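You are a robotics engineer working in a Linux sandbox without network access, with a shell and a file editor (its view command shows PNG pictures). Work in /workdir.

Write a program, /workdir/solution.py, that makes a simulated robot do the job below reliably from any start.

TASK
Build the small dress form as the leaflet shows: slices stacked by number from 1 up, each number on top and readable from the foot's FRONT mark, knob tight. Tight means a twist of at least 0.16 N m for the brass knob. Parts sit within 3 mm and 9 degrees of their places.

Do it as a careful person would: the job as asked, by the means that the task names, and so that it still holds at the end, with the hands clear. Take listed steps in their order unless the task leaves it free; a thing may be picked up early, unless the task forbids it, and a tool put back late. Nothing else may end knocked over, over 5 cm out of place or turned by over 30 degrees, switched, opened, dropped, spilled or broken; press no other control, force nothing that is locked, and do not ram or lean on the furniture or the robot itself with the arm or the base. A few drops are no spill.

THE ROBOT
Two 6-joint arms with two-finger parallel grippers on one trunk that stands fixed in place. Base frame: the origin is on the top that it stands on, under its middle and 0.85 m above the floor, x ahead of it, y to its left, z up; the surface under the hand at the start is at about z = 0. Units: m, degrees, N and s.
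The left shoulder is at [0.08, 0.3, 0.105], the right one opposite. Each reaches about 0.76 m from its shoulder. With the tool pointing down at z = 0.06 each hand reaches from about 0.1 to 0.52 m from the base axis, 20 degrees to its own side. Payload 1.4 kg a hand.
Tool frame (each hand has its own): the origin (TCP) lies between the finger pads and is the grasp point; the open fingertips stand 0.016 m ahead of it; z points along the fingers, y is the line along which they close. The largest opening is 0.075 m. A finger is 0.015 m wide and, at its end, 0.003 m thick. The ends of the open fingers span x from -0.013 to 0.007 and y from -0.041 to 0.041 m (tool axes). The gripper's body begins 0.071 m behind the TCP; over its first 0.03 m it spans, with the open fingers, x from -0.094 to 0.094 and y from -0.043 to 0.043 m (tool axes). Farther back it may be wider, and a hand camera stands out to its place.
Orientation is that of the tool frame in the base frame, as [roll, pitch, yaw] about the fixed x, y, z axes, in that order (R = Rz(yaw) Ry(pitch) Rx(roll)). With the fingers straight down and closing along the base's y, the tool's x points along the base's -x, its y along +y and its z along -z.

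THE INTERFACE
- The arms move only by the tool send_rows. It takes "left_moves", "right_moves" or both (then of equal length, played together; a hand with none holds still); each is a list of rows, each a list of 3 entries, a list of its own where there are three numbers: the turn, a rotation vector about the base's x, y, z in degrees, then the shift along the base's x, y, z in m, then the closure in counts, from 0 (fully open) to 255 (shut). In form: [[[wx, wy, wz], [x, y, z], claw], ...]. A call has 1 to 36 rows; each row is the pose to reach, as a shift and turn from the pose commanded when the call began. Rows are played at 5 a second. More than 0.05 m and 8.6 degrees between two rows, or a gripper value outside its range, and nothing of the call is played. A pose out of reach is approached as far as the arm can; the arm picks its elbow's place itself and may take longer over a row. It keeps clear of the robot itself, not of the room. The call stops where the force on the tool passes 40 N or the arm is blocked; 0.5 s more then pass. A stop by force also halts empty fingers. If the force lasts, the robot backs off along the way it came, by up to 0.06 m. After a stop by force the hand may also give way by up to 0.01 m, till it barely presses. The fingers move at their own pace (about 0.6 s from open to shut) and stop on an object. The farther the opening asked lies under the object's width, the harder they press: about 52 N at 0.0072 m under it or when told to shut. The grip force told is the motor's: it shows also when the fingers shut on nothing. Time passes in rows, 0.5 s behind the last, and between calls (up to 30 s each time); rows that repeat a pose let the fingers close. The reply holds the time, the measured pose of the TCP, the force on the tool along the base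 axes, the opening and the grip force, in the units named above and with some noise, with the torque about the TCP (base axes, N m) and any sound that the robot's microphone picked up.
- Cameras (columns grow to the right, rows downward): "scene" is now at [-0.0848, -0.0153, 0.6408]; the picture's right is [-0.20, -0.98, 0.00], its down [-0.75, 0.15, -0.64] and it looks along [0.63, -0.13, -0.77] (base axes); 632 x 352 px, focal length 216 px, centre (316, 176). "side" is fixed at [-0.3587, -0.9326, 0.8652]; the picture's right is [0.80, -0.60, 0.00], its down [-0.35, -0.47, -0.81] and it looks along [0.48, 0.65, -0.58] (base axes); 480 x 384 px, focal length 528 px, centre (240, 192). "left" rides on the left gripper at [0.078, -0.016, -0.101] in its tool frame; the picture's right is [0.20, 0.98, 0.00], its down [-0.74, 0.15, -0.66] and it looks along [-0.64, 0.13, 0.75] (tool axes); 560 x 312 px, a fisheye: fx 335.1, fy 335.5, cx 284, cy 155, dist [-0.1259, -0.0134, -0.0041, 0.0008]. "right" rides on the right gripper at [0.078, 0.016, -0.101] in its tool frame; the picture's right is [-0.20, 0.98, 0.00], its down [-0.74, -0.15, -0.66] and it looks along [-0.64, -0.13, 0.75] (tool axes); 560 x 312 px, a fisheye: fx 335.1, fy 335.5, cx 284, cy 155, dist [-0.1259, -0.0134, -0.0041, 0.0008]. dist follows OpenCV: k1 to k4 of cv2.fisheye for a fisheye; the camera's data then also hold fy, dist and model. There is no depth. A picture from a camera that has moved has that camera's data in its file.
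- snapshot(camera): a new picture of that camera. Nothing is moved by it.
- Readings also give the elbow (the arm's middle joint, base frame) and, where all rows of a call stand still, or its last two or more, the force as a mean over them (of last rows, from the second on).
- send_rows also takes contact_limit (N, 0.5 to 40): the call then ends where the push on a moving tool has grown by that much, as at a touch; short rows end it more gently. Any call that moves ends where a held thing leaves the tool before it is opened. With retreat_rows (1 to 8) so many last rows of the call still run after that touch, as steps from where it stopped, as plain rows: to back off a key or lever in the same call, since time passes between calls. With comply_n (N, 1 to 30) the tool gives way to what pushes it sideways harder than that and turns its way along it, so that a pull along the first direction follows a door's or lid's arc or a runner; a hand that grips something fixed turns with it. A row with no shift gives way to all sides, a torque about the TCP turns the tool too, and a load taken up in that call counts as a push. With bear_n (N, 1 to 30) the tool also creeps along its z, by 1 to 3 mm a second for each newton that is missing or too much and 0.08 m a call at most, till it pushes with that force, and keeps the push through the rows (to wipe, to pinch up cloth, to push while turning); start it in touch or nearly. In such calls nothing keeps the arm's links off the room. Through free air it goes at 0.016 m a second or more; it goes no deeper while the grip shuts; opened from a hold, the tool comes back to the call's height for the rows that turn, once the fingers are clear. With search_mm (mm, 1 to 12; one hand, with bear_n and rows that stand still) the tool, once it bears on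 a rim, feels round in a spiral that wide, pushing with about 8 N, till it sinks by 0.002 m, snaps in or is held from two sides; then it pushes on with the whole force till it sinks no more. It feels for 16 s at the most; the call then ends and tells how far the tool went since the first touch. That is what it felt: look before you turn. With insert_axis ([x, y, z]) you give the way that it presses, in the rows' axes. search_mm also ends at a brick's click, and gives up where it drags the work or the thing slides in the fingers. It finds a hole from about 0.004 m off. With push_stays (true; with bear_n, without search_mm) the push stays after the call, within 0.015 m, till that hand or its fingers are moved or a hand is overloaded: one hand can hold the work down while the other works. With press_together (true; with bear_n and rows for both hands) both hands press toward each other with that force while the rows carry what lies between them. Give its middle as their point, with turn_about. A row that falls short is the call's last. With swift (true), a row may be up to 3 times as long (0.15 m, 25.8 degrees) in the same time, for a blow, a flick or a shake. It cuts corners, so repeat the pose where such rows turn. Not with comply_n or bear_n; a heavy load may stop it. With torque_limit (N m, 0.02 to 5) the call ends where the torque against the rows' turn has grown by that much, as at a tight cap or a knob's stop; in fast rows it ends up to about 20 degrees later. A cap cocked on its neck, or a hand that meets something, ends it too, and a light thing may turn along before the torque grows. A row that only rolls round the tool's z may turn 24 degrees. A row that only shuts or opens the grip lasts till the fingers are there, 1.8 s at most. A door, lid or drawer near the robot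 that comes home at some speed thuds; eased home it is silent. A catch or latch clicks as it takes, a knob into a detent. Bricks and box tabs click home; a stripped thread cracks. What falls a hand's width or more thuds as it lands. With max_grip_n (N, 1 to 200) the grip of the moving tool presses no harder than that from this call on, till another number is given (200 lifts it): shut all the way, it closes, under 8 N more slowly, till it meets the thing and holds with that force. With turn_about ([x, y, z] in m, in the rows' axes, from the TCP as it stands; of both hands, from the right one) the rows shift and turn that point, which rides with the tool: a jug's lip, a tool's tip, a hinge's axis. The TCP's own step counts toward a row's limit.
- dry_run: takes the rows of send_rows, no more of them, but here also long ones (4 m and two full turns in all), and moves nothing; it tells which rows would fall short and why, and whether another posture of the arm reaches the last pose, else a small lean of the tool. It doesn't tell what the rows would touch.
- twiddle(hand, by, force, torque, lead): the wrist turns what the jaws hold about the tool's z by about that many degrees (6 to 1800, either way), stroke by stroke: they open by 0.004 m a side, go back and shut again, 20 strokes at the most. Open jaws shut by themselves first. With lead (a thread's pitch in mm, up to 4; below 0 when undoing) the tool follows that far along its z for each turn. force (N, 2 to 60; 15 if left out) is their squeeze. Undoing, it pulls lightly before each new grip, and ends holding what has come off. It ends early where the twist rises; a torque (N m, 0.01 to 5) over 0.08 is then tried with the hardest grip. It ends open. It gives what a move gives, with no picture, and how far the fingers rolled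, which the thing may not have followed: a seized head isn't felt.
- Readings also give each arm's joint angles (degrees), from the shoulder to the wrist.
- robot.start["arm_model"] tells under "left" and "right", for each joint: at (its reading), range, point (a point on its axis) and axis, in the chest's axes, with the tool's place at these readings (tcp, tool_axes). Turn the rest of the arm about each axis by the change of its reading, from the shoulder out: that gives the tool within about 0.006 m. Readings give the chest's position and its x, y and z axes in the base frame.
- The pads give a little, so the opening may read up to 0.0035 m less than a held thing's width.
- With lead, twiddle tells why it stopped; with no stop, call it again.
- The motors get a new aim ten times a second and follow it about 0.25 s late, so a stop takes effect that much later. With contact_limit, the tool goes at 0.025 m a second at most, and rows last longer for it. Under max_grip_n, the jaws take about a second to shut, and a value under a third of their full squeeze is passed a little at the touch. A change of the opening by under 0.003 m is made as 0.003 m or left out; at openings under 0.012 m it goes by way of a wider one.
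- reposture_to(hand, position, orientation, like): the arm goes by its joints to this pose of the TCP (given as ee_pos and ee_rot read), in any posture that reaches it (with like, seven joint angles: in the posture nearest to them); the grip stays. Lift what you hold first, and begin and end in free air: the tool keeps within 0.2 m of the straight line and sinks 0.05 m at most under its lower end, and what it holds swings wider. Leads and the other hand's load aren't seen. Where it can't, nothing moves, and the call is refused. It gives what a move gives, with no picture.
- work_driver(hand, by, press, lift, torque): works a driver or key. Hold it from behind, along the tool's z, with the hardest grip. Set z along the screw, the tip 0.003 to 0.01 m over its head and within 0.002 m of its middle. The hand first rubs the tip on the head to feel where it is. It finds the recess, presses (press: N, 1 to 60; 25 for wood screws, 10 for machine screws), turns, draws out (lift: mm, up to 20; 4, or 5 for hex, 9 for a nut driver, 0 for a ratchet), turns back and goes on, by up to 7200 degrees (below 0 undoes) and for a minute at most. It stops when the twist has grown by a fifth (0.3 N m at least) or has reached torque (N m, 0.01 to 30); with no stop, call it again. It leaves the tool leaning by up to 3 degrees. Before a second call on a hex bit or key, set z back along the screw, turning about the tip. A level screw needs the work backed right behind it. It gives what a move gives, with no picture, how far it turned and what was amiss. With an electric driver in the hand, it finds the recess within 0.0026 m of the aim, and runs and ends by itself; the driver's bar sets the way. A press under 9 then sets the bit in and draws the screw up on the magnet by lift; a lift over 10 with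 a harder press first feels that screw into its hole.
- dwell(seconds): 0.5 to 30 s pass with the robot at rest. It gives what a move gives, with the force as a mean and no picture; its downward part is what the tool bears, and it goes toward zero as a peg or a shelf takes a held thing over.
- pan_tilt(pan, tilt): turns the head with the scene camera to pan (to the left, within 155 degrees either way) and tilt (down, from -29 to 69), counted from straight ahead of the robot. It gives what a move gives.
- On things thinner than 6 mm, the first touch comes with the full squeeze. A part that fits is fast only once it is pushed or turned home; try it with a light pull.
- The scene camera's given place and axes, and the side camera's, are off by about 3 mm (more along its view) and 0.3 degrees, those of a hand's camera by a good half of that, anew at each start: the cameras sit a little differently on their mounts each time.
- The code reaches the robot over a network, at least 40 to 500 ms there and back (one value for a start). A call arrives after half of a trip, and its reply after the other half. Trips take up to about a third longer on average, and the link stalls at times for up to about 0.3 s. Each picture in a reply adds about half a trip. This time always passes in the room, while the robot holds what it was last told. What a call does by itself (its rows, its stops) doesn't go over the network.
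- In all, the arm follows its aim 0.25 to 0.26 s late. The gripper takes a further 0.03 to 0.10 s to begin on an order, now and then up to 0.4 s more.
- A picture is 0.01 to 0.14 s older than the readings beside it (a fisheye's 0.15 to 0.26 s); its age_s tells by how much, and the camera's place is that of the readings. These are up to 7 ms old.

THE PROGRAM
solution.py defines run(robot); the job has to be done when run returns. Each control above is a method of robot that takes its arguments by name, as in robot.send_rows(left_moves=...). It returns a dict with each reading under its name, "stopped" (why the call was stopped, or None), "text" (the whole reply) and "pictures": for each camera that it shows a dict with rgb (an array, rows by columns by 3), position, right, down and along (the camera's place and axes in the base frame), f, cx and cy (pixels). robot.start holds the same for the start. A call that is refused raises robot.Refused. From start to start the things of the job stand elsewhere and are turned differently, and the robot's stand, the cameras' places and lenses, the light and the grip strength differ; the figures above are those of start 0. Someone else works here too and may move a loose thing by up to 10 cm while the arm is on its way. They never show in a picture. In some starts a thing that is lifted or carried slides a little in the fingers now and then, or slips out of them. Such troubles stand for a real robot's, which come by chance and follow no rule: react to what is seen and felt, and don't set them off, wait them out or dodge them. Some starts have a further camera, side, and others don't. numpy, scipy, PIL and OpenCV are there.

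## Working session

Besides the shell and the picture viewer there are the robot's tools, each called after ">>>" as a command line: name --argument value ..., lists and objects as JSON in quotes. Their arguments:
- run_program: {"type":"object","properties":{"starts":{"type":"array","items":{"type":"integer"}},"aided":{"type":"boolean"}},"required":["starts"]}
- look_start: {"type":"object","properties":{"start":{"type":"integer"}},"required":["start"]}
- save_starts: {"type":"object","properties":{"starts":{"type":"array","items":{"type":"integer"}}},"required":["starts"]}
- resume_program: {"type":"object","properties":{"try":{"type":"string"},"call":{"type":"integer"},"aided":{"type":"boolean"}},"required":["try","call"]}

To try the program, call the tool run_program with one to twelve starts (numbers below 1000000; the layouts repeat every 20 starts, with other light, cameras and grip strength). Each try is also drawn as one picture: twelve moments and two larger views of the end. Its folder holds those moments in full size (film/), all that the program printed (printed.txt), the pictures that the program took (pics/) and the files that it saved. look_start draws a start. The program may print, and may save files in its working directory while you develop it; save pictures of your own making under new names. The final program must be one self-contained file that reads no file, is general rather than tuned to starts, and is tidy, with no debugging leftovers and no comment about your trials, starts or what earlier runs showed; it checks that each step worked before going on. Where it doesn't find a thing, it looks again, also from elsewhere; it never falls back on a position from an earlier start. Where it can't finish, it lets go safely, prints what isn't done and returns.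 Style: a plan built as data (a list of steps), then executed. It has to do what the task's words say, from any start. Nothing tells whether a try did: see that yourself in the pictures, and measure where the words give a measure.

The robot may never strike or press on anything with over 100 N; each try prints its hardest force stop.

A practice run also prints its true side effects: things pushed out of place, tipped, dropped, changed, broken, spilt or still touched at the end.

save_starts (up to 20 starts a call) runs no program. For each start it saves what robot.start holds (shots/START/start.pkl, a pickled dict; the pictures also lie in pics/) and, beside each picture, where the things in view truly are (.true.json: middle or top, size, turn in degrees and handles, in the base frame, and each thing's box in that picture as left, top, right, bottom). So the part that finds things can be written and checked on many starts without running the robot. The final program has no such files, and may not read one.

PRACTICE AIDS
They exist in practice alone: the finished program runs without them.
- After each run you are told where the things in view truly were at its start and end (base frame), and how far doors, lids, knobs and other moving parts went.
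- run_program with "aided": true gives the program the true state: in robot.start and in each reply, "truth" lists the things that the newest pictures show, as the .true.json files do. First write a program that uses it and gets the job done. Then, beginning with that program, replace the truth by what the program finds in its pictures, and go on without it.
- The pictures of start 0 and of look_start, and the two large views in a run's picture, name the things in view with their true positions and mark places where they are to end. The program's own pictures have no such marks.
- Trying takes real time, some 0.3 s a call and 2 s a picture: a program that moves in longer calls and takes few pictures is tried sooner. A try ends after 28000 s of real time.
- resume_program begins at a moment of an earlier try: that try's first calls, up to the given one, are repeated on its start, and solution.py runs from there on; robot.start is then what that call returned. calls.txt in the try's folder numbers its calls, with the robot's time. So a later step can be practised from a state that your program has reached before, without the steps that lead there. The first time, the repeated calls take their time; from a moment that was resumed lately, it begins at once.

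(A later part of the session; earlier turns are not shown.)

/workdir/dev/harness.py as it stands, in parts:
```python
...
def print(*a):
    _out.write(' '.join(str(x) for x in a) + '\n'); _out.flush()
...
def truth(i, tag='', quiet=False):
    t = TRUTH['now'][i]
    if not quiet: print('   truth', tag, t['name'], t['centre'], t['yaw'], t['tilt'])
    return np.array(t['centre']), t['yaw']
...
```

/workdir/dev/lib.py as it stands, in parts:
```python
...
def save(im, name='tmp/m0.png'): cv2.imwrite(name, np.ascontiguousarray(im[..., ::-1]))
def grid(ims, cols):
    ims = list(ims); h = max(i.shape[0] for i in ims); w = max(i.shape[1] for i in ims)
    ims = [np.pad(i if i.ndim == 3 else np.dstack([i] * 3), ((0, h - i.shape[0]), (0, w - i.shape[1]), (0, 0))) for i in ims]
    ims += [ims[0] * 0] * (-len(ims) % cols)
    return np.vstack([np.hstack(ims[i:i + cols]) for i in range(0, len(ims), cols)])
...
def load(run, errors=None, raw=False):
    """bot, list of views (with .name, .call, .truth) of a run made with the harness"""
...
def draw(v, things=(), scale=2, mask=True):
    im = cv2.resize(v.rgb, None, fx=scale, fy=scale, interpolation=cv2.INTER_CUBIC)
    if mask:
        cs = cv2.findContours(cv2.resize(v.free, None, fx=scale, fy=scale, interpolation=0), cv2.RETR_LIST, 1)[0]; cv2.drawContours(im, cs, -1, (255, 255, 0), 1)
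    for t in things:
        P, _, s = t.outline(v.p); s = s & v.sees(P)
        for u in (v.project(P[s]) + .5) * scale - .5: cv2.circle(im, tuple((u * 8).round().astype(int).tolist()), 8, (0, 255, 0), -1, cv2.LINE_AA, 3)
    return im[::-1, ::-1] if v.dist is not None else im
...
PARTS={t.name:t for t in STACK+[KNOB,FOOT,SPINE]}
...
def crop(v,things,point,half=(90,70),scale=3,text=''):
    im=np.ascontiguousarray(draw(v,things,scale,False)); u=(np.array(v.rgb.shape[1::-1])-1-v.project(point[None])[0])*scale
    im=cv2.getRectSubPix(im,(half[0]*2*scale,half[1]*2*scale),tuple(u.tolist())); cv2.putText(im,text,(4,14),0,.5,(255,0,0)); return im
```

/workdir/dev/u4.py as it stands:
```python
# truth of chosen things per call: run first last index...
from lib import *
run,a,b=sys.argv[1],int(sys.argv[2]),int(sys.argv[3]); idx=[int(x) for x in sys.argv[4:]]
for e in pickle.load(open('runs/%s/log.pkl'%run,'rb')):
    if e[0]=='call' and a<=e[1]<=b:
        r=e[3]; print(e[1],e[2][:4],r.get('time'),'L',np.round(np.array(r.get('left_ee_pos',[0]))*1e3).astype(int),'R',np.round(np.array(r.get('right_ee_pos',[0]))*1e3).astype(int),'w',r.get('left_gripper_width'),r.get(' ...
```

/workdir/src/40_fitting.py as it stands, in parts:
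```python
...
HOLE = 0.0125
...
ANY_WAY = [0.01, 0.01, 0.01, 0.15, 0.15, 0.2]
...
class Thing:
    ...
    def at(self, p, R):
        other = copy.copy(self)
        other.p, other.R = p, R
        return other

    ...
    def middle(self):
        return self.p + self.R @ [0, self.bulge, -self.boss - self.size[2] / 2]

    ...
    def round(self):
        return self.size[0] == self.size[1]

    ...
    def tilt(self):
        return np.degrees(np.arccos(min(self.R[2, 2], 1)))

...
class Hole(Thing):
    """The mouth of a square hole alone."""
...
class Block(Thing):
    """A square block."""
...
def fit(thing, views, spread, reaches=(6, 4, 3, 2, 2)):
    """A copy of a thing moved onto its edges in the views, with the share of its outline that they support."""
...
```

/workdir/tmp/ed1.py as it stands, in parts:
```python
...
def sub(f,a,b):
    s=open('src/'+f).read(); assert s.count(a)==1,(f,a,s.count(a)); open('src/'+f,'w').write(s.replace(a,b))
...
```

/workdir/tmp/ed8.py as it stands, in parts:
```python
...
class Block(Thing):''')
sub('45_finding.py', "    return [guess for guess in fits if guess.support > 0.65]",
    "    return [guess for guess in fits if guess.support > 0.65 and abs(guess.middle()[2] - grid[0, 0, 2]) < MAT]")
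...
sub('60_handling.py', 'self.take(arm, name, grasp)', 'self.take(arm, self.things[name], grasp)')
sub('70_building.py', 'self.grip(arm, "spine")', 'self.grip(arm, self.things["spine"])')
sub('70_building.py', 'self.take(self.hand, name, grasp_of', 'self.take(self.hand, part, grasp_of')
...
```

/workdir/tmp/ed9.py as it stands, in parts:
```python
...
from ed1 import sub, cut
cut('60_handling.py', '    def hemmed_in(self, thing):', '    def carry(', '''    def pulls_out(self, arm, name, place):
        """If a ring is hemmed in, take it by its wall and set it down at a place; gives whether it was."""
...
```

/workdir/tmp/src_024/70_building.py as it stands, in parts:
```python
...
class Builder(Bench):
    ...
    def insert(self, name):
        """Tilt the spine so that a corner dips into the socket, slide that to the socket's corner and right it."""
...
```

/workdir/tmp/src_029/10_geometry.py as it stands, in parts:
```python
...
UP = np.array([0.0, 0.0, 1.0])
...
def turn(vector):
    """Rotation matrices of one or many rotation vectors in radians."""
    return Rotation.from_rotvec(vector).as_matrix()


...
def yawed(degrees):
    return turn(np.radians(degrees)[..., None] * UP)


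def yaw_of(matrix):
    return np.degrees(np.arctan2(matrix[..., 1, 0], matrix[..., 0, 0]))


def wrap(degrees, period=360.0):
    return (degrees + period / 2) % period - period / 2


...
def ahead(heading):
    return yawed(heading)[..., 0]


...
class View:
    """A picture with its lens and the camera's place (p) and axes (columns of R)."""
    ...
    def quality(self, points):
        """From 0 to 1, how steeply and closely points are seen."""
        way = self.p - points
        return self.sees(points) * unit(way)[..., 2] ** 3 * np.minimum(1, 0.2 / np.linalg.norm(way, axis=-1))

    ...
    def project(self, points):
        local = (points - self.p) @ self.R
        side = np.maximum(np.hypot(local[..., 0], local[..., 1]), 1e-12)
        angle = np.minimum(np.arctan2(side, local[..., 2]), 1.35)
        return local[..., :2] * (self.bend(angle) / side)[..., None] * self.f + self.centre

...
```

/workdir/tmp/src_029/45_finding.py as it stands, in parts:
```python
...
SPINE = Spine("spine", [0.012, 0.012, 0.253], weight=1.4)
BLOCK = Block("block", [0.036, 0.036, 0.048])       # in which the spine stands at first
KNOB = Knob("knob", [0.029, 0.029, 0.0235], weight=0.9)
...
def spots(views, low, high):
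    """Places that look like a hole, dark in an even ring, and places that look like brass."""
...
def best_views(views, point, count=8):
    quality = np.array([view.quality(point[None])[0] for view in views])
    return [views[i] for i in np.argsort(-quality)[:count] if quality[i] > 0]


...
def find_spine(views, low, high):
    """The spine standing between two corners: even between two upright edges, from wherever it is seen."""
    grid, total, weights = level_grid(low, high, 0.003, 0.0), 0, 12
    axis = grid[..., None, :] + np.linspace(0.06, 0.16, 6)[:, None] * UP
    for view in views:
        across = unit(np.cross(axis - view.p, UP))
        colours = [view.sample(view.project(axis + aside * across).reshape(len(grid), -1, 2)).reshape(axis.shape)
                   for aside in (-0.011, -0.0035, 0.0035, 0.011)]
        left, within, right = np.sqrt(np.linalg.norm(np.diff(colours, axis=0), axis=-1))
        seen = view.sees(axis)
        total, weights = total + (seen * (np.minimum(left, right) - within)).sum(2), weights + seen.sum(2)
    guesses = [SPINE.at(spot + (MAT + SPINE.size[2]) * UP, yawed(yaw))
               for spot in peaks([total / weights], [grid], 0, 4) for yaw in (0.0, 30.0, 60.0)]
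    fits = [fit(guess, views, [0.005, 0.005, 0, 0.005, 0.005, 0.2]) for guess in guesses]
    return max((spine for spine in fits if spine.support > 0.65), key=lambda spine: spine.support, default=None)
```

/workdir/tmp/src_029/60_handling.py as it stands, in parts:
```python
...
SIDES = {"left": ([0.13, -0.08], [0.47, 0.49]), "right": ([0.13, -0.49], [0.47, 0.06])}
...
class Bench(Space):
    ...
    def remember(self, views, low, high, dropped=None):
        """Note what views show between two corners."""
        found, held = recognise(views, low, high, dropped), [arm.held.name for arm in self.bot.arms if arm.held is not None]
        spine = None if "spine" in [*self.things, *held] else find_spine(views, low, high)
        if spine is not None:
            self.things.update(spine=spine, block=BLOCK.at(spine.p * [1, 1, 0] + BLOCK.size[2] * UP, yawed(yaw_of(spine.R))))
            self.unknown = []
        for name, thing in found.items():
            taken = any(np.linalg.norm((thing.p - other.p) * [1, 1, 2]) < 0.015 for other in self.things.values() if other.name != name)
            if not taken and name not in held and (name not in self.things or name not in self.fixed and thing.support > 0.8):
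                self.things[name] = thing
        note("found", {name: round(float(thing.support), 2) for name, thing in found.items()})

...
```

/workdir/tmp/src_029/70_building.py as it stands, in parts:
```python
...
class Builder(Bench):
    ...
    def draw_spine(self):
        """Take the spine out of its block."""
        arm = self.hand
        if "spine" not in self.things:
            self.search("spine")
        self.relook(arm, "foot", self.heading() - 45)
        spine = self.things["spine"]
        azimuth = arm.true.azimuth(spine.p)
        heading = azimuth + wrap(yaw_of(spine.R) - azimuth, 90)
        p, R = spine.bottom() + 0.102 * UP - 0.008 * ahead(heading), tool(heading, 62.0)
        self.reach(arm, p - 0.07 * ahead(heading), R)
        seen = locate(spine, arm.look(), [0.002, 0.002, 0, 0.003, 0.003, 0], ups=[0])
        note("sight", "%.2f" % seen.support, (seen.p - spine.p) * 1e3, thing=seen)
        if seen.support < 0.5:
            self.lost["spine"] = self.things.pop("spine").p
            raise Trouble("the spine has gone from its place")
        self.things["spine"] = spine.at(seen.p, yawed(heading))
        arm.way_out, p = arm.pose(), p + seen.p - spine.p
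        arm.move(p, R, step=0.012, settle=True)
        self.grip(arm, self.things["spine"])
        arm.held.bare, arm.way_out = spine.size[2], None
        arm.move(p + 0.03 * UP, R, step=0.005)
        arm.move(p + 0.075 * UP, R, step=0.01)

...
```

```bash
cd /workdir && grep -n -A12 "^class Block" src/40_fitting.py && cat > dev/a1.py <<'E'
# block yaw from the survey views
from lib import *
note=lambda *a,**k:None
def survey_views(f):
    out=[]
    for d in pickle.load(open(f,'rb')):
        v=View.__new__(View); v.__dict__=d; out.append(v)
    return out
if __name__=='__main__':
  ims=[]
  for f in sorted(glob.glob('tmp/sv_*'))[::-1]:
    vs=survey_views(f); T=vs[-1].truth[1]; sp=find_spine(vs,*SIDES['right'])
    if sp is None: print(f,'none'); continue
    near=best_views(vs,sp.p*[1,1,0]+.048*UP)
    fs=[fit(BLOCK.at(sp.p*[1,1,0]+.048*UP,yawed(yaw_of(sp.R)+d)),near,[.003,.003,.003,0,0,.2]) for d in (0.,30.,60.)]
    b=max(fs,key=lambda f:f.support)
    print(f[7:-4],T['yaw'],'spine err %.1f'%wrap(yaw_of(sp.R)-T['yaw'],90),'block err %.1f'%wrap(yaw_of(b.R)-T['yaw'],90),len(near),['%.2f'%x.support for x in fs],(b.p-sp.p*[1,1,0])*1e3)
    if len(ims)<12: ims.append(crop(near[0],[b],b.p,(70,60),2,f[-7:-4]))
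  save(grid(ims,4))
E
time python dev/a1.py
```

```text
135:class Block(Thing):
136-    """A square block."""
137-
138-    def edges(self, eye):
139-        side = np.c_[np.full(8, 0.5), np.linspace(-0.4, 0.4, 8), np.zeros(8)] * self.size
140-        down = np.linspace(0.1, 0.7, 8)[:, None] * self.size * -UP
141-        top = [(side @ quarter.T, np.tile(quarter[:, 1], (8, 1)), np.full(8, True)) for quarter in QUARTERS]
142-        return top + [(corner + down, np.tile(UP, (8, 1)), np.full(8, (corner * (eye - corner) > 0).sum() == 1))
143-                      for corner in QUARTERS @ (self.size * [0.5, 0.5, 0])]
144-
145-    def balls(self):
146-        corners = self.middle() + QUARTERS @ (self.size * [1, 1, 0] / 3) @ self.R.T
147-        return np.c_[np.vstack([self.middle(), corners]), self.size[0] * np.array([0.5, 0.2, 0.2, 0.2, 0.2])]
029_start219 -90.0 spine err 0.1 block err 7.1 8 ['0.56', '0.58', '0.39'] [-0.93  0.55 45.25]
tmp/sv_029_start218.pkl none
029_start216 -90.0 spine err 6.9 block err 4.7 5 ['0.68', '0.58', '0.58'] [-3.22  1.76 48.44]
029_start212 -90.0 spine err -0.7 block err 7.1 8 ['0.62', '0.61', '0.43'] [-1.06  0.47 47.8 ]
029_start211 -90.0 spine err -0.7 block err 6.3 8 ['0.50', '0.45', '0.27'] [-2.38 -1.03 47.06]
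029_start209 -88.0 spine err -0.9 block err 8.0 8 ['0.54', '0.55', '0.35'] [-0.97  0.49 46.46]
029_start207 -90.0 spine err 0.3 block err 7.1 8 ['0.62', '0.54', '0.40'] [ 1.95  0.47 47.92]
029_start205 -90.0 spine err 0.8 block err 6.9 7 ['0.68', '0.69', '0.38'] [-2.73  3.01 44.49]
029_start204 -90.0 spine err -0.5 block err 1.8 8 ['0.58', '0.58', '0.54'] [-0.38  1.86 48.14]
029_start203 -90.0 spine err -0.7 block err 5.2 8 ['0.67', '0.66', '0.40'] [ 0.37 -0.76 50.03]
029_start202 -90.0 spine err 0.9 block err 7.0 5 ['0.65', '0.65', '0.45'] [-0.56  0.23 49.01]
029_start200 -90.0 spine err -1.1 block err 7.5 7 ['0.68', '0.70', '0.53'] [ 0.86  0.36 47.18]
027_start149 -88.0 spine err -0.2 block err 5.6 8 ['0.60', '0.60', '0.32'] [-0.3   1.02 47.94]
027_start144 -90.0 spine err -0.5 block err 7.0 8 ['0.61', '0.61', '0.48'] [-0.27  0.31 48.02]
027_start143 -90.0 spine err -0.6 block err 7.2 8 ['0.57', '0.57', '0.36'] [-0.17 -1.26 49.21]
027_start138 -90.0 spine err -1.2 block err 7.6 6 ['0.58', '0.58', '0.40'] [-0.36 -0.35 47.89]
027_start137 -90.0 spine err 0.1 block err 6.3 8 ['0.63', '0.60', '0.43'] [-0.45 -1.11 51.7 ]
027_start136 -90.0 spine err -0.0 block err 5.5 8 ['0.63', '0.62', '0.39'] [-1.05 -0.05 48.95]
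027_start135 -90.0 spine err -1.0 block err 7.1 7 ['0.62', '0.62', '0.42'] [-1.94  0.62 46.98]
027_start131 -90.0 spine err -0.1 block err 6.9 8 ['0.62', '0.62', '0.42'] [-2.97 -1.4  48.02]
027_start127 -90.0 spine err 1.3 block err 6.1 6 ['0.59', '0.59', '0.44'] [ 1.1  -0.32 48.07]
027_start126 -90.0 spine err -0.5 block err 6.6 7 ['0.64', '0.64', '0.39'] [-0.7  -0.06 50.13]
027_start122 -90.0 spine err -0.2 block err 6.1 7 ['0.65', '0.64', '0.44'] [ 1.18 -0.2  48.99]
027_start121 -90.0 spine err -0.2 block err 6.4 5 ['0.62', '0.64', '0.49'] [-0.04  0.27 47.66]
real	0m32.246s
user	0m31.953s
sys	0m1.429s
```

View /workdir/tmp/m0.png

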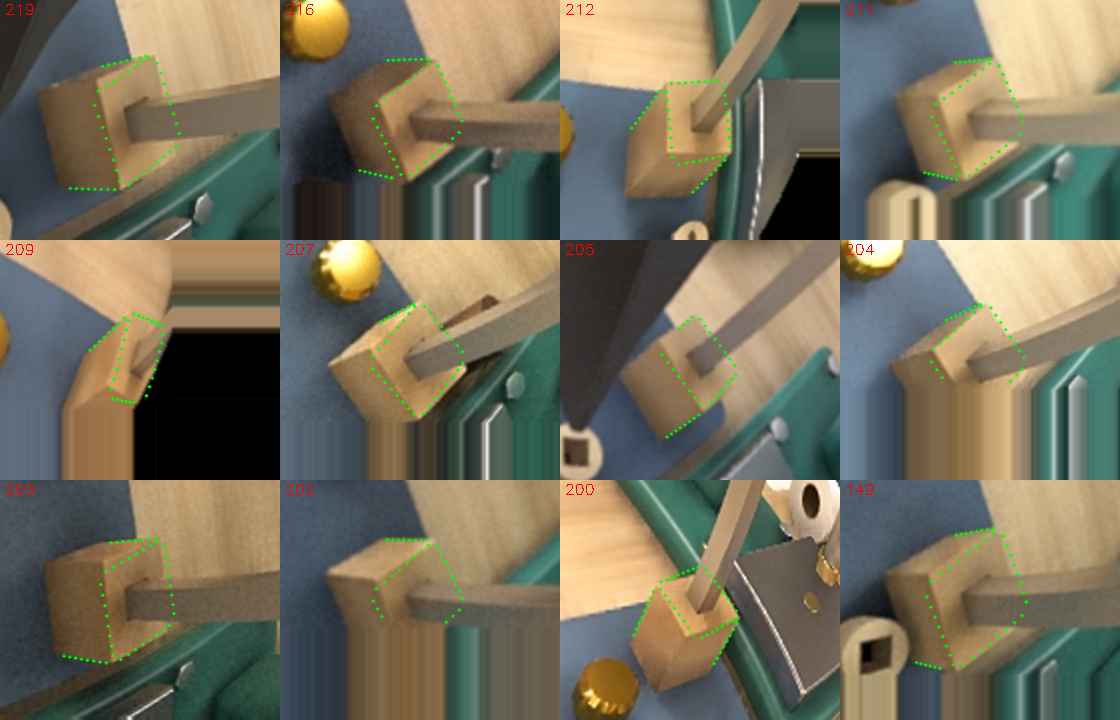

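```bash
cd /workdir && cat > dev/a3.py <<'E'
from a1 import *
D=[]
for f in sorted(glob.glob('tmp/sv_*'))[::-1]:
    vs=survey_views(f); T=vs[-1].truth[1]; sp=find_spine(vs,*SIDES['right'])
    if sp is not None: D.append((f,T,sp,best_views(vs,sp.p*[1,1,0]+.048*UP)))
for s in (.030,.031,.032,.033,.034):
    B=Block('block',[s,s,.048]); E=[];S=[];P=[]
    for f,T,sp,near in D:
        b=max([fit(B.at(sp.p*[1,1,0]+.048*UP,yawed(yaw_of(sp.R)+d)),near,[.003,.003,.003,0,0,.2]) for d in (0.,30.,60.)],key=lambda f:f.support)
        E.append(wrap(yaw_of(b.R)-T['yaw'],90)); S.append(b.support); P.append(b.p-sp.p*[1,1,0])
    print(s,'support %.2f min %.2f'%(np.mean(S),min(S)),np.mean(P,0)*1e3,np.round(E,1))
E
time python dev/a3.py
```

```text
0.03 support 0.57 min 0.39 [-1.61  0.71 48.88] [  0.2   0.5  -0.5   0.    0.2   0.1  -4.1  -0.  -22.5   2.3  -1.    0.2  -0.6   0.2  -0.1  -0.3  -0.    0.2   1.8  -6.8  -0.1   0.7   0.4]
0.031 support 0.63 min 0.46 [-0.93  1.54 48.37] [-0.  -0.  -0.5 -0.7 -0.1  0.9 -0.8 -0.3  2.3  2.2 -0.6 -0.   1.4 -0.8 -0.3 -0.6 -0.8 -0.1  1.6 -2.1 -0.8 -0.2 -0.3]
0.032 support 0.65 min 0.52 [-0.69  1.69 48.18] [-0.1 -1.  -0.7 -0.8 -0.2  0.7 -1.1 -0.5 -1.7  0.3 -1.3  0.2 -0.  -1.2 -0.1 -1.2 -0.5  0.3  0.9 -2.6 -0.4  0.5 -0.8]
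0.033 support 0.64 min 0.56 [-0.71  1.19 48.28] [ 0.2 -1.3 -1.2  3.7 -0.4  0.6 -0.1 -0.9 -2.2 -1.  -2.2  2.1  0.4 -1.3  0.8 -2.1 -1.4  1.2  0.7 -2.9 -0.4  1.   0.6]
0.034 support 0.58 min 0.47 [-1.    1.2  48.48] [-0.   0.2 -0.4  0.1 -1.3  1.3  0.3 -0.7  0.5 -0.1 -0.4  8.2  0.3 -3.8 -0.4  2.3 -1.9  3.  -0.1 -3.  -0.3  0.2 -2.3]
real	0m36.823s
user	0m36.798s
sys	0m1.416s
```

```bash
cd /workdir && cat > dev/a3.py <<'E'
from a1 import *
D=[]
for f in sorted(glob.glob('tmp/sv_*'))[::-1]:
    vs=survey_views(f); T=vs[-1].truth[1]; sp=find_spine(vs,*SIDES['right'])
    if sp is not None: D.append((f,T,sp,vs))
for s in (.0315,.032):
  for which in ('all','near'):
    B=Block('block',[s,s,.048]); E=[];S=[];P=[]
    for f,T,sp,vs in D:
        sp=sp.at(sp.p,sp.R); sp.parts=[B.at((.048-.261)*UP,np.eye(3))]
        near=vs if which=='all' else best_views(vs,sp.p*[1,1,0]+.048*UP)
        b=max([fit(sp.at(sp.p,sp.R@yawed(d)),near,[.003,.003,.001,.005,.005,.2]) for d in (0.,15.,-15.)],key=lambda f:f.support)
        E.append(wrap(yaw_of(b.R)-T['yaw'],90)); S.append(b.support); P.append(b.p-sp.p)
    print(s,which,'support %.2f min %.2f'%(np.mean(S),min(S)),np.abs(P).max(0)*1e3,np.round(E,1))
print(np.round([d[2].support for d in D],2))
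E
time python dev/a3.py; grep -n "found\|STEP\|sight" runs/029_start218/out.txt | head -12 | cut -c1-220
```

```text
0.0315 all support 0.65 min 0.59 [2.31 1.26 4.26] [-0.4 -1.6 -1.7 -1.2 -0.9 -0.8  0.5 -0.6 -1.6 -2.1 -1.6 -0.2 -0.6 -2.2 -1.5 -0.6 -0.8 -1.  -4.2 -1.7 -0.9 -1.1 -1.1]
0.0315 near support 0.65 min 0.55 [2.05 3.2  4.49] [-0.4 -2.2 -1.9 -1.  -0.7 -0.4  0.2 -0.2 -1.2 -5.9 -0.6 -0.3  0.  -1.4 -1.5 -0.5 -0.2 -1.2 -2.8 -2.3 -2.2 -1.1 -1.2]
0.032 all support 0.66 min 0.58 [2.05 0.84 4.55] [-0.3 -0.3 -1.9 -0.9 -0.4 -0.8  0.6 -0.5 -1.2 -2.  -0.5  0.3 -0.6 -2.2 -1.5 -0.5 -0.6 -0.8 -4.9 -1.1 -0.9 -0.9 -1.2]
0.032 near support 0.66 min 0.55 [1.91 3.11 4.76] [-0.2 -1.6 -1.8 -0.9  0.6 -0.5  0.6 -0.1 -1.  -6.   0.5  0.6  0.2 -1.1 -1.4 -0.7 -0.1 -0.9 -1.9 -1.9 -2.  -0.8 -1.2]
[0.9  0.86 0.9  0.9  0.84 0.92 0.88 0.83 0.92 0.84 0.88 0.89 0.91 0.92 0.83 0.89 0.95 0.91 0.89 0.91 0.9  0.9  0.84]
1:STEP 0 ('survey', 'right') 0.0 #0 cpu 0
2:#58 found {'slice 5': 0.95, 'cap': 0.95, 'hem': 0.93, 'slice 9': 0.93, 'slice 2': 0.92, 'slice 11': 0.88, 'neck': 0.88, 'knob': 0.87, 'foot': 0.81}
5:STEP 1 ('survey', 'left') 91.2 #58 cpu 14
6:#116 found {'slice 12': 0.97, 'slice 7': 0.96, 'slice 8': 0.96, 'slice 3': 0.95, 'slice 1': 0.95, 'slice 13': 0.95, 'slice 6': 0.93, 'slice 4': 0.93, 'slice 10': 0.91, 'foot': 0.86, 'neck': 0.51}
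9:STEP 2 ('plant',) 199.8 #116 cpu 30
10:#130 found {'cap': 0.75, 'knob': 0.71, 'neck': 0.67, 'hem': 0.67}
12:#135 sight 0.95 [ 7.03 -1.33 -0.  ]
23:STEP 3 ('find_all',) 353.5 #164 cpu 39
24:#177 found {'column': 0.74, 'neck': 0.69, 'cap': 0.62, 'hem': 0.6, 'knob': 0.58}
26:STEP 4 ('stack', 'column') 377.5 #177 cpu 41
64:STEP 5 ('stack', 'hem') 579.1 #242 cpu 51
96:STEP 6 ('stack', 'slice 1') 730.6 #295 cpu 56
real	0m49.656s
user	0m47.617s
sys	0m1.998s
```

```bash
cd /workdir && cat > tmp/ed.py <<'E'
import sys; sys.path.insert(0,'dev')
from ed1 import *
sub('45_finding.py','[0.036, 0.036, 0.048]','[0.032, 0.032, 0.048]')
sub('45_finding.py','''    return max((spine for spine in fits if spine.support > 0.65), key=lambda spine: spine.support, default=None)
''','''    return max((spine for spine in fits if spine.support > 0.65), key=lambda spine: spine.support, default=None)


def block_under(spine, views):
    """The block in which the spine stands; its wide faces tell best how both are turned."""
    top = np.r_[spine.p[:2], BLOCK.size[2]]
    fits = [fit(BLOCK.at(top, yawed(yaw_of(spine.R) + off)), best_views(views, top), [0.003, 0.003, 0.003, 0, 0, 0.2])
            for off in (0, 15, -15)]
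    best = max(fits, key=lambda block: block.support)
    note("block", "%.2f" % best.support, yaw_of(best.R), yaw_of(spine.R))
    return BLOCK.at(top, best.R if best.support > 0.5 else yawed(yaw_of(spine.R)))
''')
sub('60_handling.py','''block=BLOCK.at(spine.p * [1, 1, 0] + BLOCK.size[2] * UP, yawed(yaw_of(spine.R))))''','''block=block_under(spine, views))''')
sub('70_building.py','''wrap(yaw_of(spine.R) - azimuth, 90)''','''wrap(yaw_of(self.things["block"].R) - azimuth, 90)''')
E
python tmp/ed.py; for s in 205; do grep -n -B14 -A12 "stuck on" runs/029_start$s/out.txt | grep -v "spine$" | cut -c1-170; done; for s in 200 204; do grep -n -B6 -A8 "fingers missed" runs/029_start$s/out.txt | cut -c1-170; done
```

```text
140-#357 grip slice 2 0.0546 [-2.84  2.86  7.42]
141-#360 gauge slice 2 0.75 [ 0.03  0.16 -0.28]
142-#361    trim [-0.91 -1.54  0.01]
143-#365 miss [ 1.81 -1.93  0.  ] top [ 1.38 -3.16] 0.97 0.82 0.96 [0.8  4.06 1.67]
145-#369 miss [-0.5   1.37  0.  ] top [ 1.21 -2.38] 1.00 0.82 1.00 [1.47 4.99 2.43]
147-#370    lower 6.0 behind -1.9 [ 0.97 -1.28]
148-#371    lower 0.0 behind -0.6 [ 1.7  -0.96]
149-#372    lower -6.0 behind -0.4 [ 0.2  -0.64]
150-#373    lower -12.0 behind 0.2 [0.62 0.21]
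151-#374    lower -55.0 behind -1.0 [ 0.41 -1.13]
152-#375    lower -98.0 behind 12.9 [-0.02  0.17]
153-#375    seat 88.9
155-TROUBLE #375 ('stack', 'slice 2')
156-== checkpoint 376
157-STEP 23 ('recover',) 1045.7 #376 cpu 58
158-#381    trim [-0.95 -1.96 -0.54]
159-#382    trim [-0.28 -1.54 -1.39]
160-#384    lower -4.0 behind 3.6 [1.52 2.57]
161-#386 put slice 2 [ 1.53  2.58 -0.4 ]
162-== checkpoint 389
163-STEP 7 ('stack', 'slice 2') 1094.1 #389 cpu 61
164-#392 relook slice 2 0.97 [151.52  26.95  36.75] -92.4 by [-0.12  0.48  0.41]
165-#395    trim [-1.33 -1.5  -0.4 ]
166-#396 at slice 2 [-0.28  0.32 -0.59]
--
369-#745    trim [-0.55 -1.88 -0.56]
370-#746    trim [-0.42 -1.13 -0.88]
371-#747 at slice 8 [ 0.9  -0.45 -0.47]
372-#748 grip slice 8 0.0516 [-2.95 -0.51  6.77]
373-#751 gauge slice 8 0.79 [0.02 0.09 0.23]
374-#752    trim [-0.67 -2.71 -0.26]
375-#756 miss [-0.58 -1.31  0.  ] top [-0.16 -1.96] 0.93 0.86 0.86 [0.77 3.2  1.7 ]
377-#757    lower 6.0 behind -2.2 [-0.75 -0.1 ]
378-#758    lower 0.0 behind 1.1 [-0.61  0.18]
379-#759    lower -6.0 behind 0.0 [-0.43  0.26]
380-#760    lower -12.0 behind 0.8 [ 0.65 -1.21]
381-#761    lower -45.3 behind 31.7 [0.13 4.29]
382-#761    seat 88.4
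384-TROUBLE #761 ('stack', 'slice 8')
385-== checkpoint 762
386-STEP 23 ('recover',) 2270.9 #762 cpu 89
387-#767    trim [-1.61 -2.63 -2.13]
388-#769    lower -4.0 behind 4.4 [2.34 1.12]
389-#771 put slice 8 [2.35 1.13 0.45]
390-== checkpoint 774
391-STEP 13 ('stack', 'slice 8') 2313.8 #774 cpu 92
392-#777 relook slice 8 0.95 [154.28  29.09  36.45] -92.2 by [ 0.38 -0.61  0.31]
393-#780    trim [-1.78 -1.76 -0.59]
394-#781    trim [ 0.3  -1.49 -0.8 ]
395-#782 at slice 8 [ 1.44  0.45 -0.03]
273-== checkpoint 583
274-STEP 12 ('stack', 'slice 7') 1769.6 #583 cpu 78
275-#588 relook knob 0.85 [149.78  30.77  20.56] -0.0 by [-1.56  0.76 -0.3 ]
276-#588 carry slice 7 left merit 8.0 heading -90 lean -0 roll 1 to yaw -91
277-#591 relook slice 7 0.98 [291.18 387.13  21.37] -89.2 by [0.14 0.16 0.82]
278-#594 at slice 7 [0.18 0.46 0.98]
279:stack slice 7: the fingers missed the slice 7
280-TROUBLE #595 ('stack', 'slice 7')
281-== checkpoint 596
282-STEP 23 ('recover',) 1810.8 #596 cpu 79
283-== checkpoint 601
284-STEP 12 ('stack', 'slice 7') 1822.2 #601 cpu 79
285-#604 relook knob 0.75 [150.23  29.96  20.96] -0.0 by [ 0.46 -0.81  0.4 ]
286-#604 carry slice 7 left merit 8.0 heading -89 lean -0 roll 1 to yaw -91
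287-#608 relook slice 7 0.05 [291.19 392.29  27.25] -92.9 by [0.02 5.16 5.88]
132-STEP 7 ('stack', 'slice 2') 879.1 #331 cpu 53
133-#336 relook knob 0.75 [150.62  28.66  23.58] -0.0 by [-0.4  -1.06  0.21]
134-#336 carry slice 2 right merit 8.0 heading 90 lean 0 roll -0 to yaw -89
135-#340 relook slice 2 1.00 [ 220.52 -415.2    18.51] -90.3 by [ 0.37  0.46 -0.3 ]
136-#343    trim [-1.92 -1.32  1.16]
137-#344 at slice 2 [-0.31 -0.13 -0.14]
138:stack slice 2: the fingers missed the slice 2
139-TROUBLE #345 ('stack', 'slice 2')
140-== checkpoint 346
141-STEP 23 ('recover',) 925.4 #346 cpu 57
142-== checkpoint 351
143-STEP 7 ('stack', 'slice 2') 933.8 #351 cpu 57
144-#354 relook knob 0.80 [150.05  30.85  22.73] 0.0 by [-0.57  2.19 -0.85]
145-#354 carry slice 2 right merit 8.0 heading 90 lean 0 roll -0 to yaw -89
146-#357 relook slice 2 0.14 [ 220.38 -420.77   23.84] -80.4 by [-0.14 -5.56  5.33]
```

```bash
cd /workdir && grep -n -A42 "#422\|held thing left" runs/029_start203/out.txt | head -70 | cut -c1-200; python dev/u4.py 029_start203 420 426 5 | cut -c1-200
```

```text
168:   !! stop 422 stopped in row 6 (right hand): the held thing left the tool; the commanded pose is now the measured one
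169-   !! note 422 heard : thud
170:   !! note 422 stopped in row 6 (right hand) : the held thing left the tool; the commanded pose is now the measured one
171-stack slice 2: the right arm was stopped
172:TROUBLE #422 ('stack', 'slice 2')
173-== checkpoint 423
174-STEP 23 ('recover',) 1235.2 #423 cpu 77
175-== checkpoint 427
176-STEP 7 ('stack', 'slice 2') 1245.1 #427 cpu 77
177-#429 seated? slice 2 0.49 [-2.52 -2.12  1.17]
178-#443 found {'column': 0.52}
179-#457 found {'slice 4': 0.85, 'slice 8': 0.84, 'knob': 0.6}
180-#471 found {'slice 11': 1.0, 'slice 9': 0.91}
181-#485 found {'slice 8': 0.79, 'slice 10': 0.57}
182-#499 found {'slice 11': 0.78, 'slice 1': 0.55}
183-#513 found {'slice 6': 0.69, 'slice 7': 0.68, 'neck': 0.55}
184-#526 found {'slice 7': 0.95, 'slice 13': 0.76, 'slice 3': 0.75, 'knob': 0.6}
185-#540 found {'neck': 0.87, 'slice 5': 0.77}
186-#554 found {'neck': 0.81, 'cap': 0.63}
187-stack slice 2: the slice 2 was not found
188-TROUBLE #554 ('stack', 'slice 2')
189-== checkpoint 555
190-STEP 23 ('recover',) 1522.1 #555 cpu 91
191-== checkpoint 559
192-STEP 7 ('stack', 'slice 2') 1530.9 #559 cpu 91
193-#561 seated? slice 2 0.45 [-3.41 -0.66  1.23]
194-#575 found {'slice 3': 0.89, 'knob': 0.6}
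195-#589 found {'slice 4': 0.79, 'slice 8': 0.65, 'knob': 0.54}
196-#603 found {'slice 11': 1.0, 'slice 9': 0.8, 'neck': 0.59}
197-#617 found {'slice 8': 0.92, 'slice 10': 0.74}
198-#631 found {'slice 11': 0.69, 'column': 0.51}
199-#645 found {'slice 6': 0.89, 'slice 7': 0.89, 'slice 12': 0.83}
200-#658 found {'slice 3': 0.88, 'slice 13': 0.87, 'slice 7': 0.61, 'knob': 0.58}
201-#672 found {'neck': 0.92, 'slice 5': 0.84, 'foot': 0.55}
202-#686 found {'neck': 0.56, 'slice 6': 0.51}
203-stack slice 2: the slice 2 was not found
204-TROUBLE #686 ('stack', 'slice 2')
205-== checkpoint 687
206-STEP 23 ('recover',) 1802.4 #687 cpu 102
207-== checkpoint 691
208-STEP 7 ('stack', 'slice 2') 1812.4 #691 cpu 102
209-#693 seated? slice 2 0.42 [-1.4   0.03  0.46]
210-#707 found {'slice 8': 0.85}
211-#720 found {'slice 6': 0.97, 'slice 8': 0.9, 'slice 4': 0.81, 'knob': 0.56}
212-#734 found {'slice 11': 0.73, 'slice 9': 0.71}
213-#748 found {'slice 8': 0.75, 'slice 10': 0.6}
214-#762 found {'slice 11': 0.69}
420 send 1230.2 L [282 298 171] R [141  32  50] w 0.0736 0.0546 [([151, 31, 29], -90.0, 0)] 
421 send 1232.4 L [282 298 171] R [143  32 101] w 0.0736 0.0546 [([152, 32, 80], -90.0, 1)] 
422 send 1235.2 L [282 298 171] R [182  54 217] w 0.0736 0.0 [([118, 13, 20], 145.0, 30)] thud
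423 snap None L [0] R [0] w None None [([116, 11, 19], 143.0, 27)] 
424 send 1237.1 L [282 298 171] R [182  54 217] w 0.0736 0.0 [([116, 11, 19], 143.0, 27)] 
425 send 1238.7 L [282 298 171] R [182  54 217] w 0.0736 0.016 [([116, 11, 19], 143.0, 27)] 
426 send 1245.1 L [282 298 171] R [ 272 -301  173] w 0.0736 0.016 [([116, 11, 19], 143.0, 27)] 
```

```bash
cd /workdir && cat > dev/a4.py <<'E'
from lib import *
run=sys.argv[1]; b,V=load('runs/'+run); a,z,i=map(int,sys.argv[2:5]); ims=[]
for v in V:
    if a<=v.call<=z:
        c=np.array(v.truth[i]['centre']); im=np.ascontiguousarray(draw(v,[],1,True)); u=np.array(v.rgb.shape[1::-1])-1-v.project(c[None])[0]
        cv2.circle(im,tuple(u.astype(int).tolist()),4,(255,0,0),1); cv2.putText(im,'%s #%d q %.2f'%(v.name,v.call,v.quality(c[None])[0]),(4,14),0,.5,(255,0,0)); ims.append(im)
save(grid(ims,3))
E
python dev/a4.py 029_start203 430 457 5
```

```text
(no output)
```

View /workdir/tmp/m0.png

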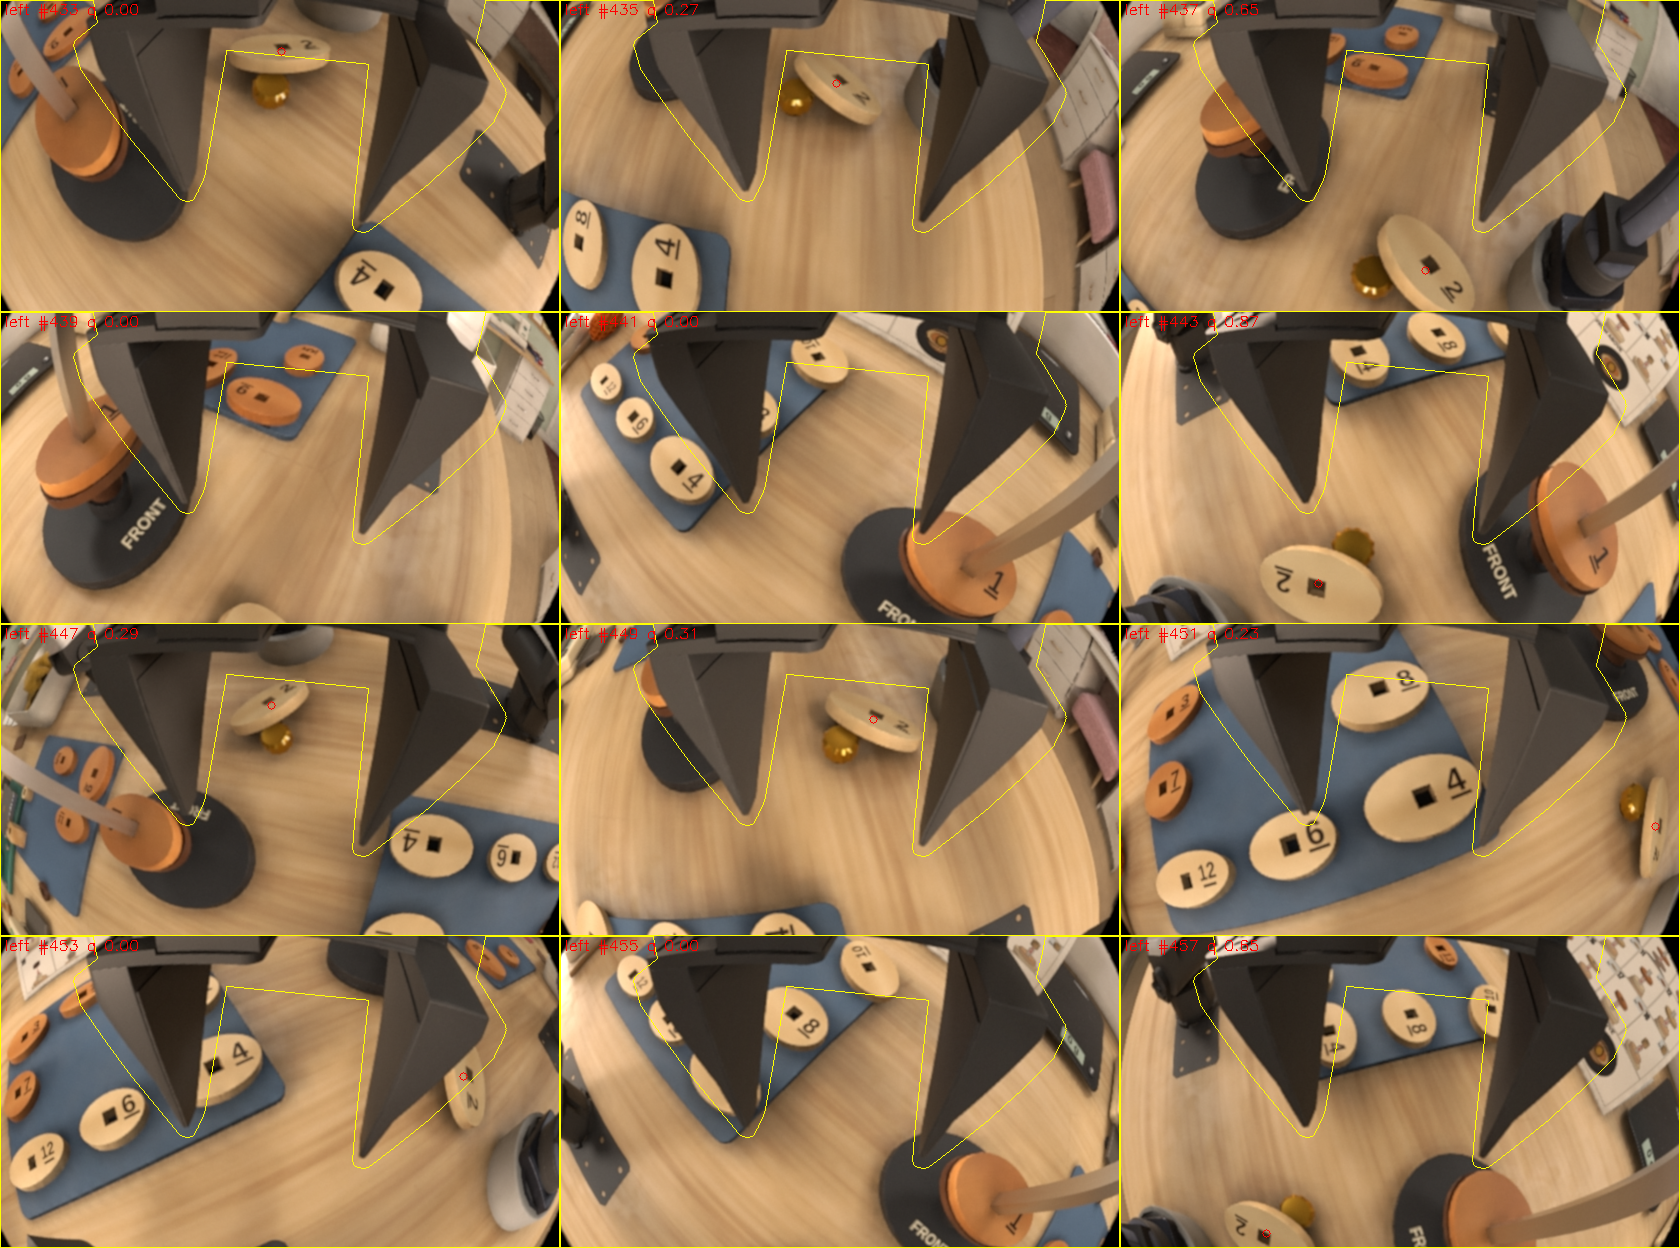

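```bash
cd /workdir && cat > dev/a5.py <<'E'
from lib import *
import time
note=lambda *a,**k:None
b,V=load('runs/029_start203'); out=open('runs/029_start203/out.txt').read()
import re
ends=[int(x) for x in re.findall(r'#(\d+) found',out) if int(x)>430]
part=PARTS['slice 2']; ims=[]
for z in ends:
    vs=[v for v in V if z-12<=v.call<=z]; c=np.array(vs[0].truth[5]['centre'])
    if sum(v.quality(c[None])[0]>0.1 for v in vs)<2: continue
    holes,_=spots(vs,[.06,-.1],[.3,.15]); 
    if not len(holes): print(z,'no holes'); continue
    d=np.linalg.norm((holes-c)[:,:2],axis=1); spot=holes[d.argmin()]; near=best_views(vs,spot)
    hole=max((fit(Hole("hole", [HOLE] * 3).at(spot, yawed(yaw)), near, ANY_WAY) for yaw in (0.0, 30.0, 60.0)),key=lambda hole: hole.support)
    t=time.time()
    G=[part.at(hole.p,turn(np.radians(25)*ahead(np.array(a)))@yawed(yaw_of(hole.R)+q)) for a in np.arange(0,360,45.) for q in (0,90,180,270)]
    F=[fit(g,near,[.01,.01,.01,.25,.25,.25],(10,7,5,3,2,2)) for g in G]; F.sort(key=lambda f:-f.support)
    print(z,len(near),'rank',d.argmin(),'d %.0f'%(d.min()*1e3),'hole %.2f tilt %.0f'%(hole.support,hole.tilt()),[('%.2f'%f.support,'%.0f'%f.tilt(),'%.0f'%yaw_of(f.R)) for f in F[:4]],(F[0].middle()-c)*1e3,'%.1fs'%(time.time()-t))
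    if len(ims)<12: ims.append(crop(near[0],[F[0]],c,(90,70),2,str(z)))
save(grid(ims,4))
E
time python dev/a5.py
```

```text
443 3 rank 0 d 2 hole 0.83 tilt 28 [('0.76', '28', '144'), ('0.76', '28', '144'), ('0.76', '28', '144'), ('0.62', '27', '-36')] [-0.89 -2.6  -2.24] 0.3s
457 4 rank 0 d 5 hole 0.85 tilt 29 [('0.80', '28', '143'), ('0.80', '28', '143'), ('0.78', '28', '-38'), ('0.51', '13', '142')] [-1.59 -3.04 -2.6 ] 0.5s
471 3 rank 0 d 1 hole 1.00 tilt 21 [('0.86', '26', '141'), ('0.84', '26', '142'), ('0.84', '27', '141'), ('0.84', '26', '142')] [1.17 0.29 0.88] 0.4s
575 5 rank 1 d 4 hole 0.76 tilt 29 [('0.72', '28', '143'), ('0.72', '28', '143'), ('0.71', '28', '143'), ('0.63', '28', '-38')] [-0.91 -2.6  -2.43] 0.6s
603 3 rank 0 d 3 hole 1.00 tilt 24 [('0.94', '26', '142'), ('0.90', '26', '142'), ('0.90', '26', '142'), ('0.90', '26', '142')] [-0.04  1.52 -0.96] 0.4s
707 4 rank 0 d 2 hole 0.88 tilt 30 [('0.75', '28', '144'), ('0.74', '28', '144'), ('0.73', '28', '144'), ('0.64', '29', '-36')] [-0.63 -2.27 -2.13] 0.5s
720 3 rank 0 d 2 hole 0.98 tilt 28 [('0.79', '28', '143'), ('0.78', '28', '143'), ('0.53', '11', '-38'), ('0.51', '16', '-38')] [-0.68 -2.51 -1.34] 0.4s
734 2 rank 2 d 1 hole 1.00 tilt 22 [('0.87', '26', '141'), ('0.86', '25', '141'), ('0.63', '22', '153'), ('0.61', '22', '154')] [ 0.14  1.44 -0.67] 0.2s
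748 3 rank 4 d 7 hole 1.00 tilt 27 [('0.77', '28', '144'), ('0.76', '28', '144'), ('0.75', '28', '-36'), ('0.74', '28', '-36')] [-2.53 -2.41 -2.91] 0.4s
838 3 rank 0 d 5 hole 0.90 tilt 29 [('0.84', '28', '142'), ('0.83', '28', '142'), ('0.73', '28', '-38'), ('0.44', '13', '-37')] [-1.08 -1.18 -1.65] 0.4s
851 4 rank 0 d 1 hole 0.79 tilt 30 [('0.77', '28', '144'), ('0.77', '28', '144'), ('0.75', '28', '144'), ('0.52', '13', '-40')] [-1.14 -2.91 -2.26] 0.5s
865 3 rank 4 d 1 hole 0.75 tilt 21 [('0.71', '23', '141'), ('0.68', '23', '140'), ('0.66', '25', '-37'), ('0.65', '24', '140')] [ 0.15  0.18 -0.13] 0.4s
real	0m9.093s
user	0m9.124s
sys	0m0.163s
```

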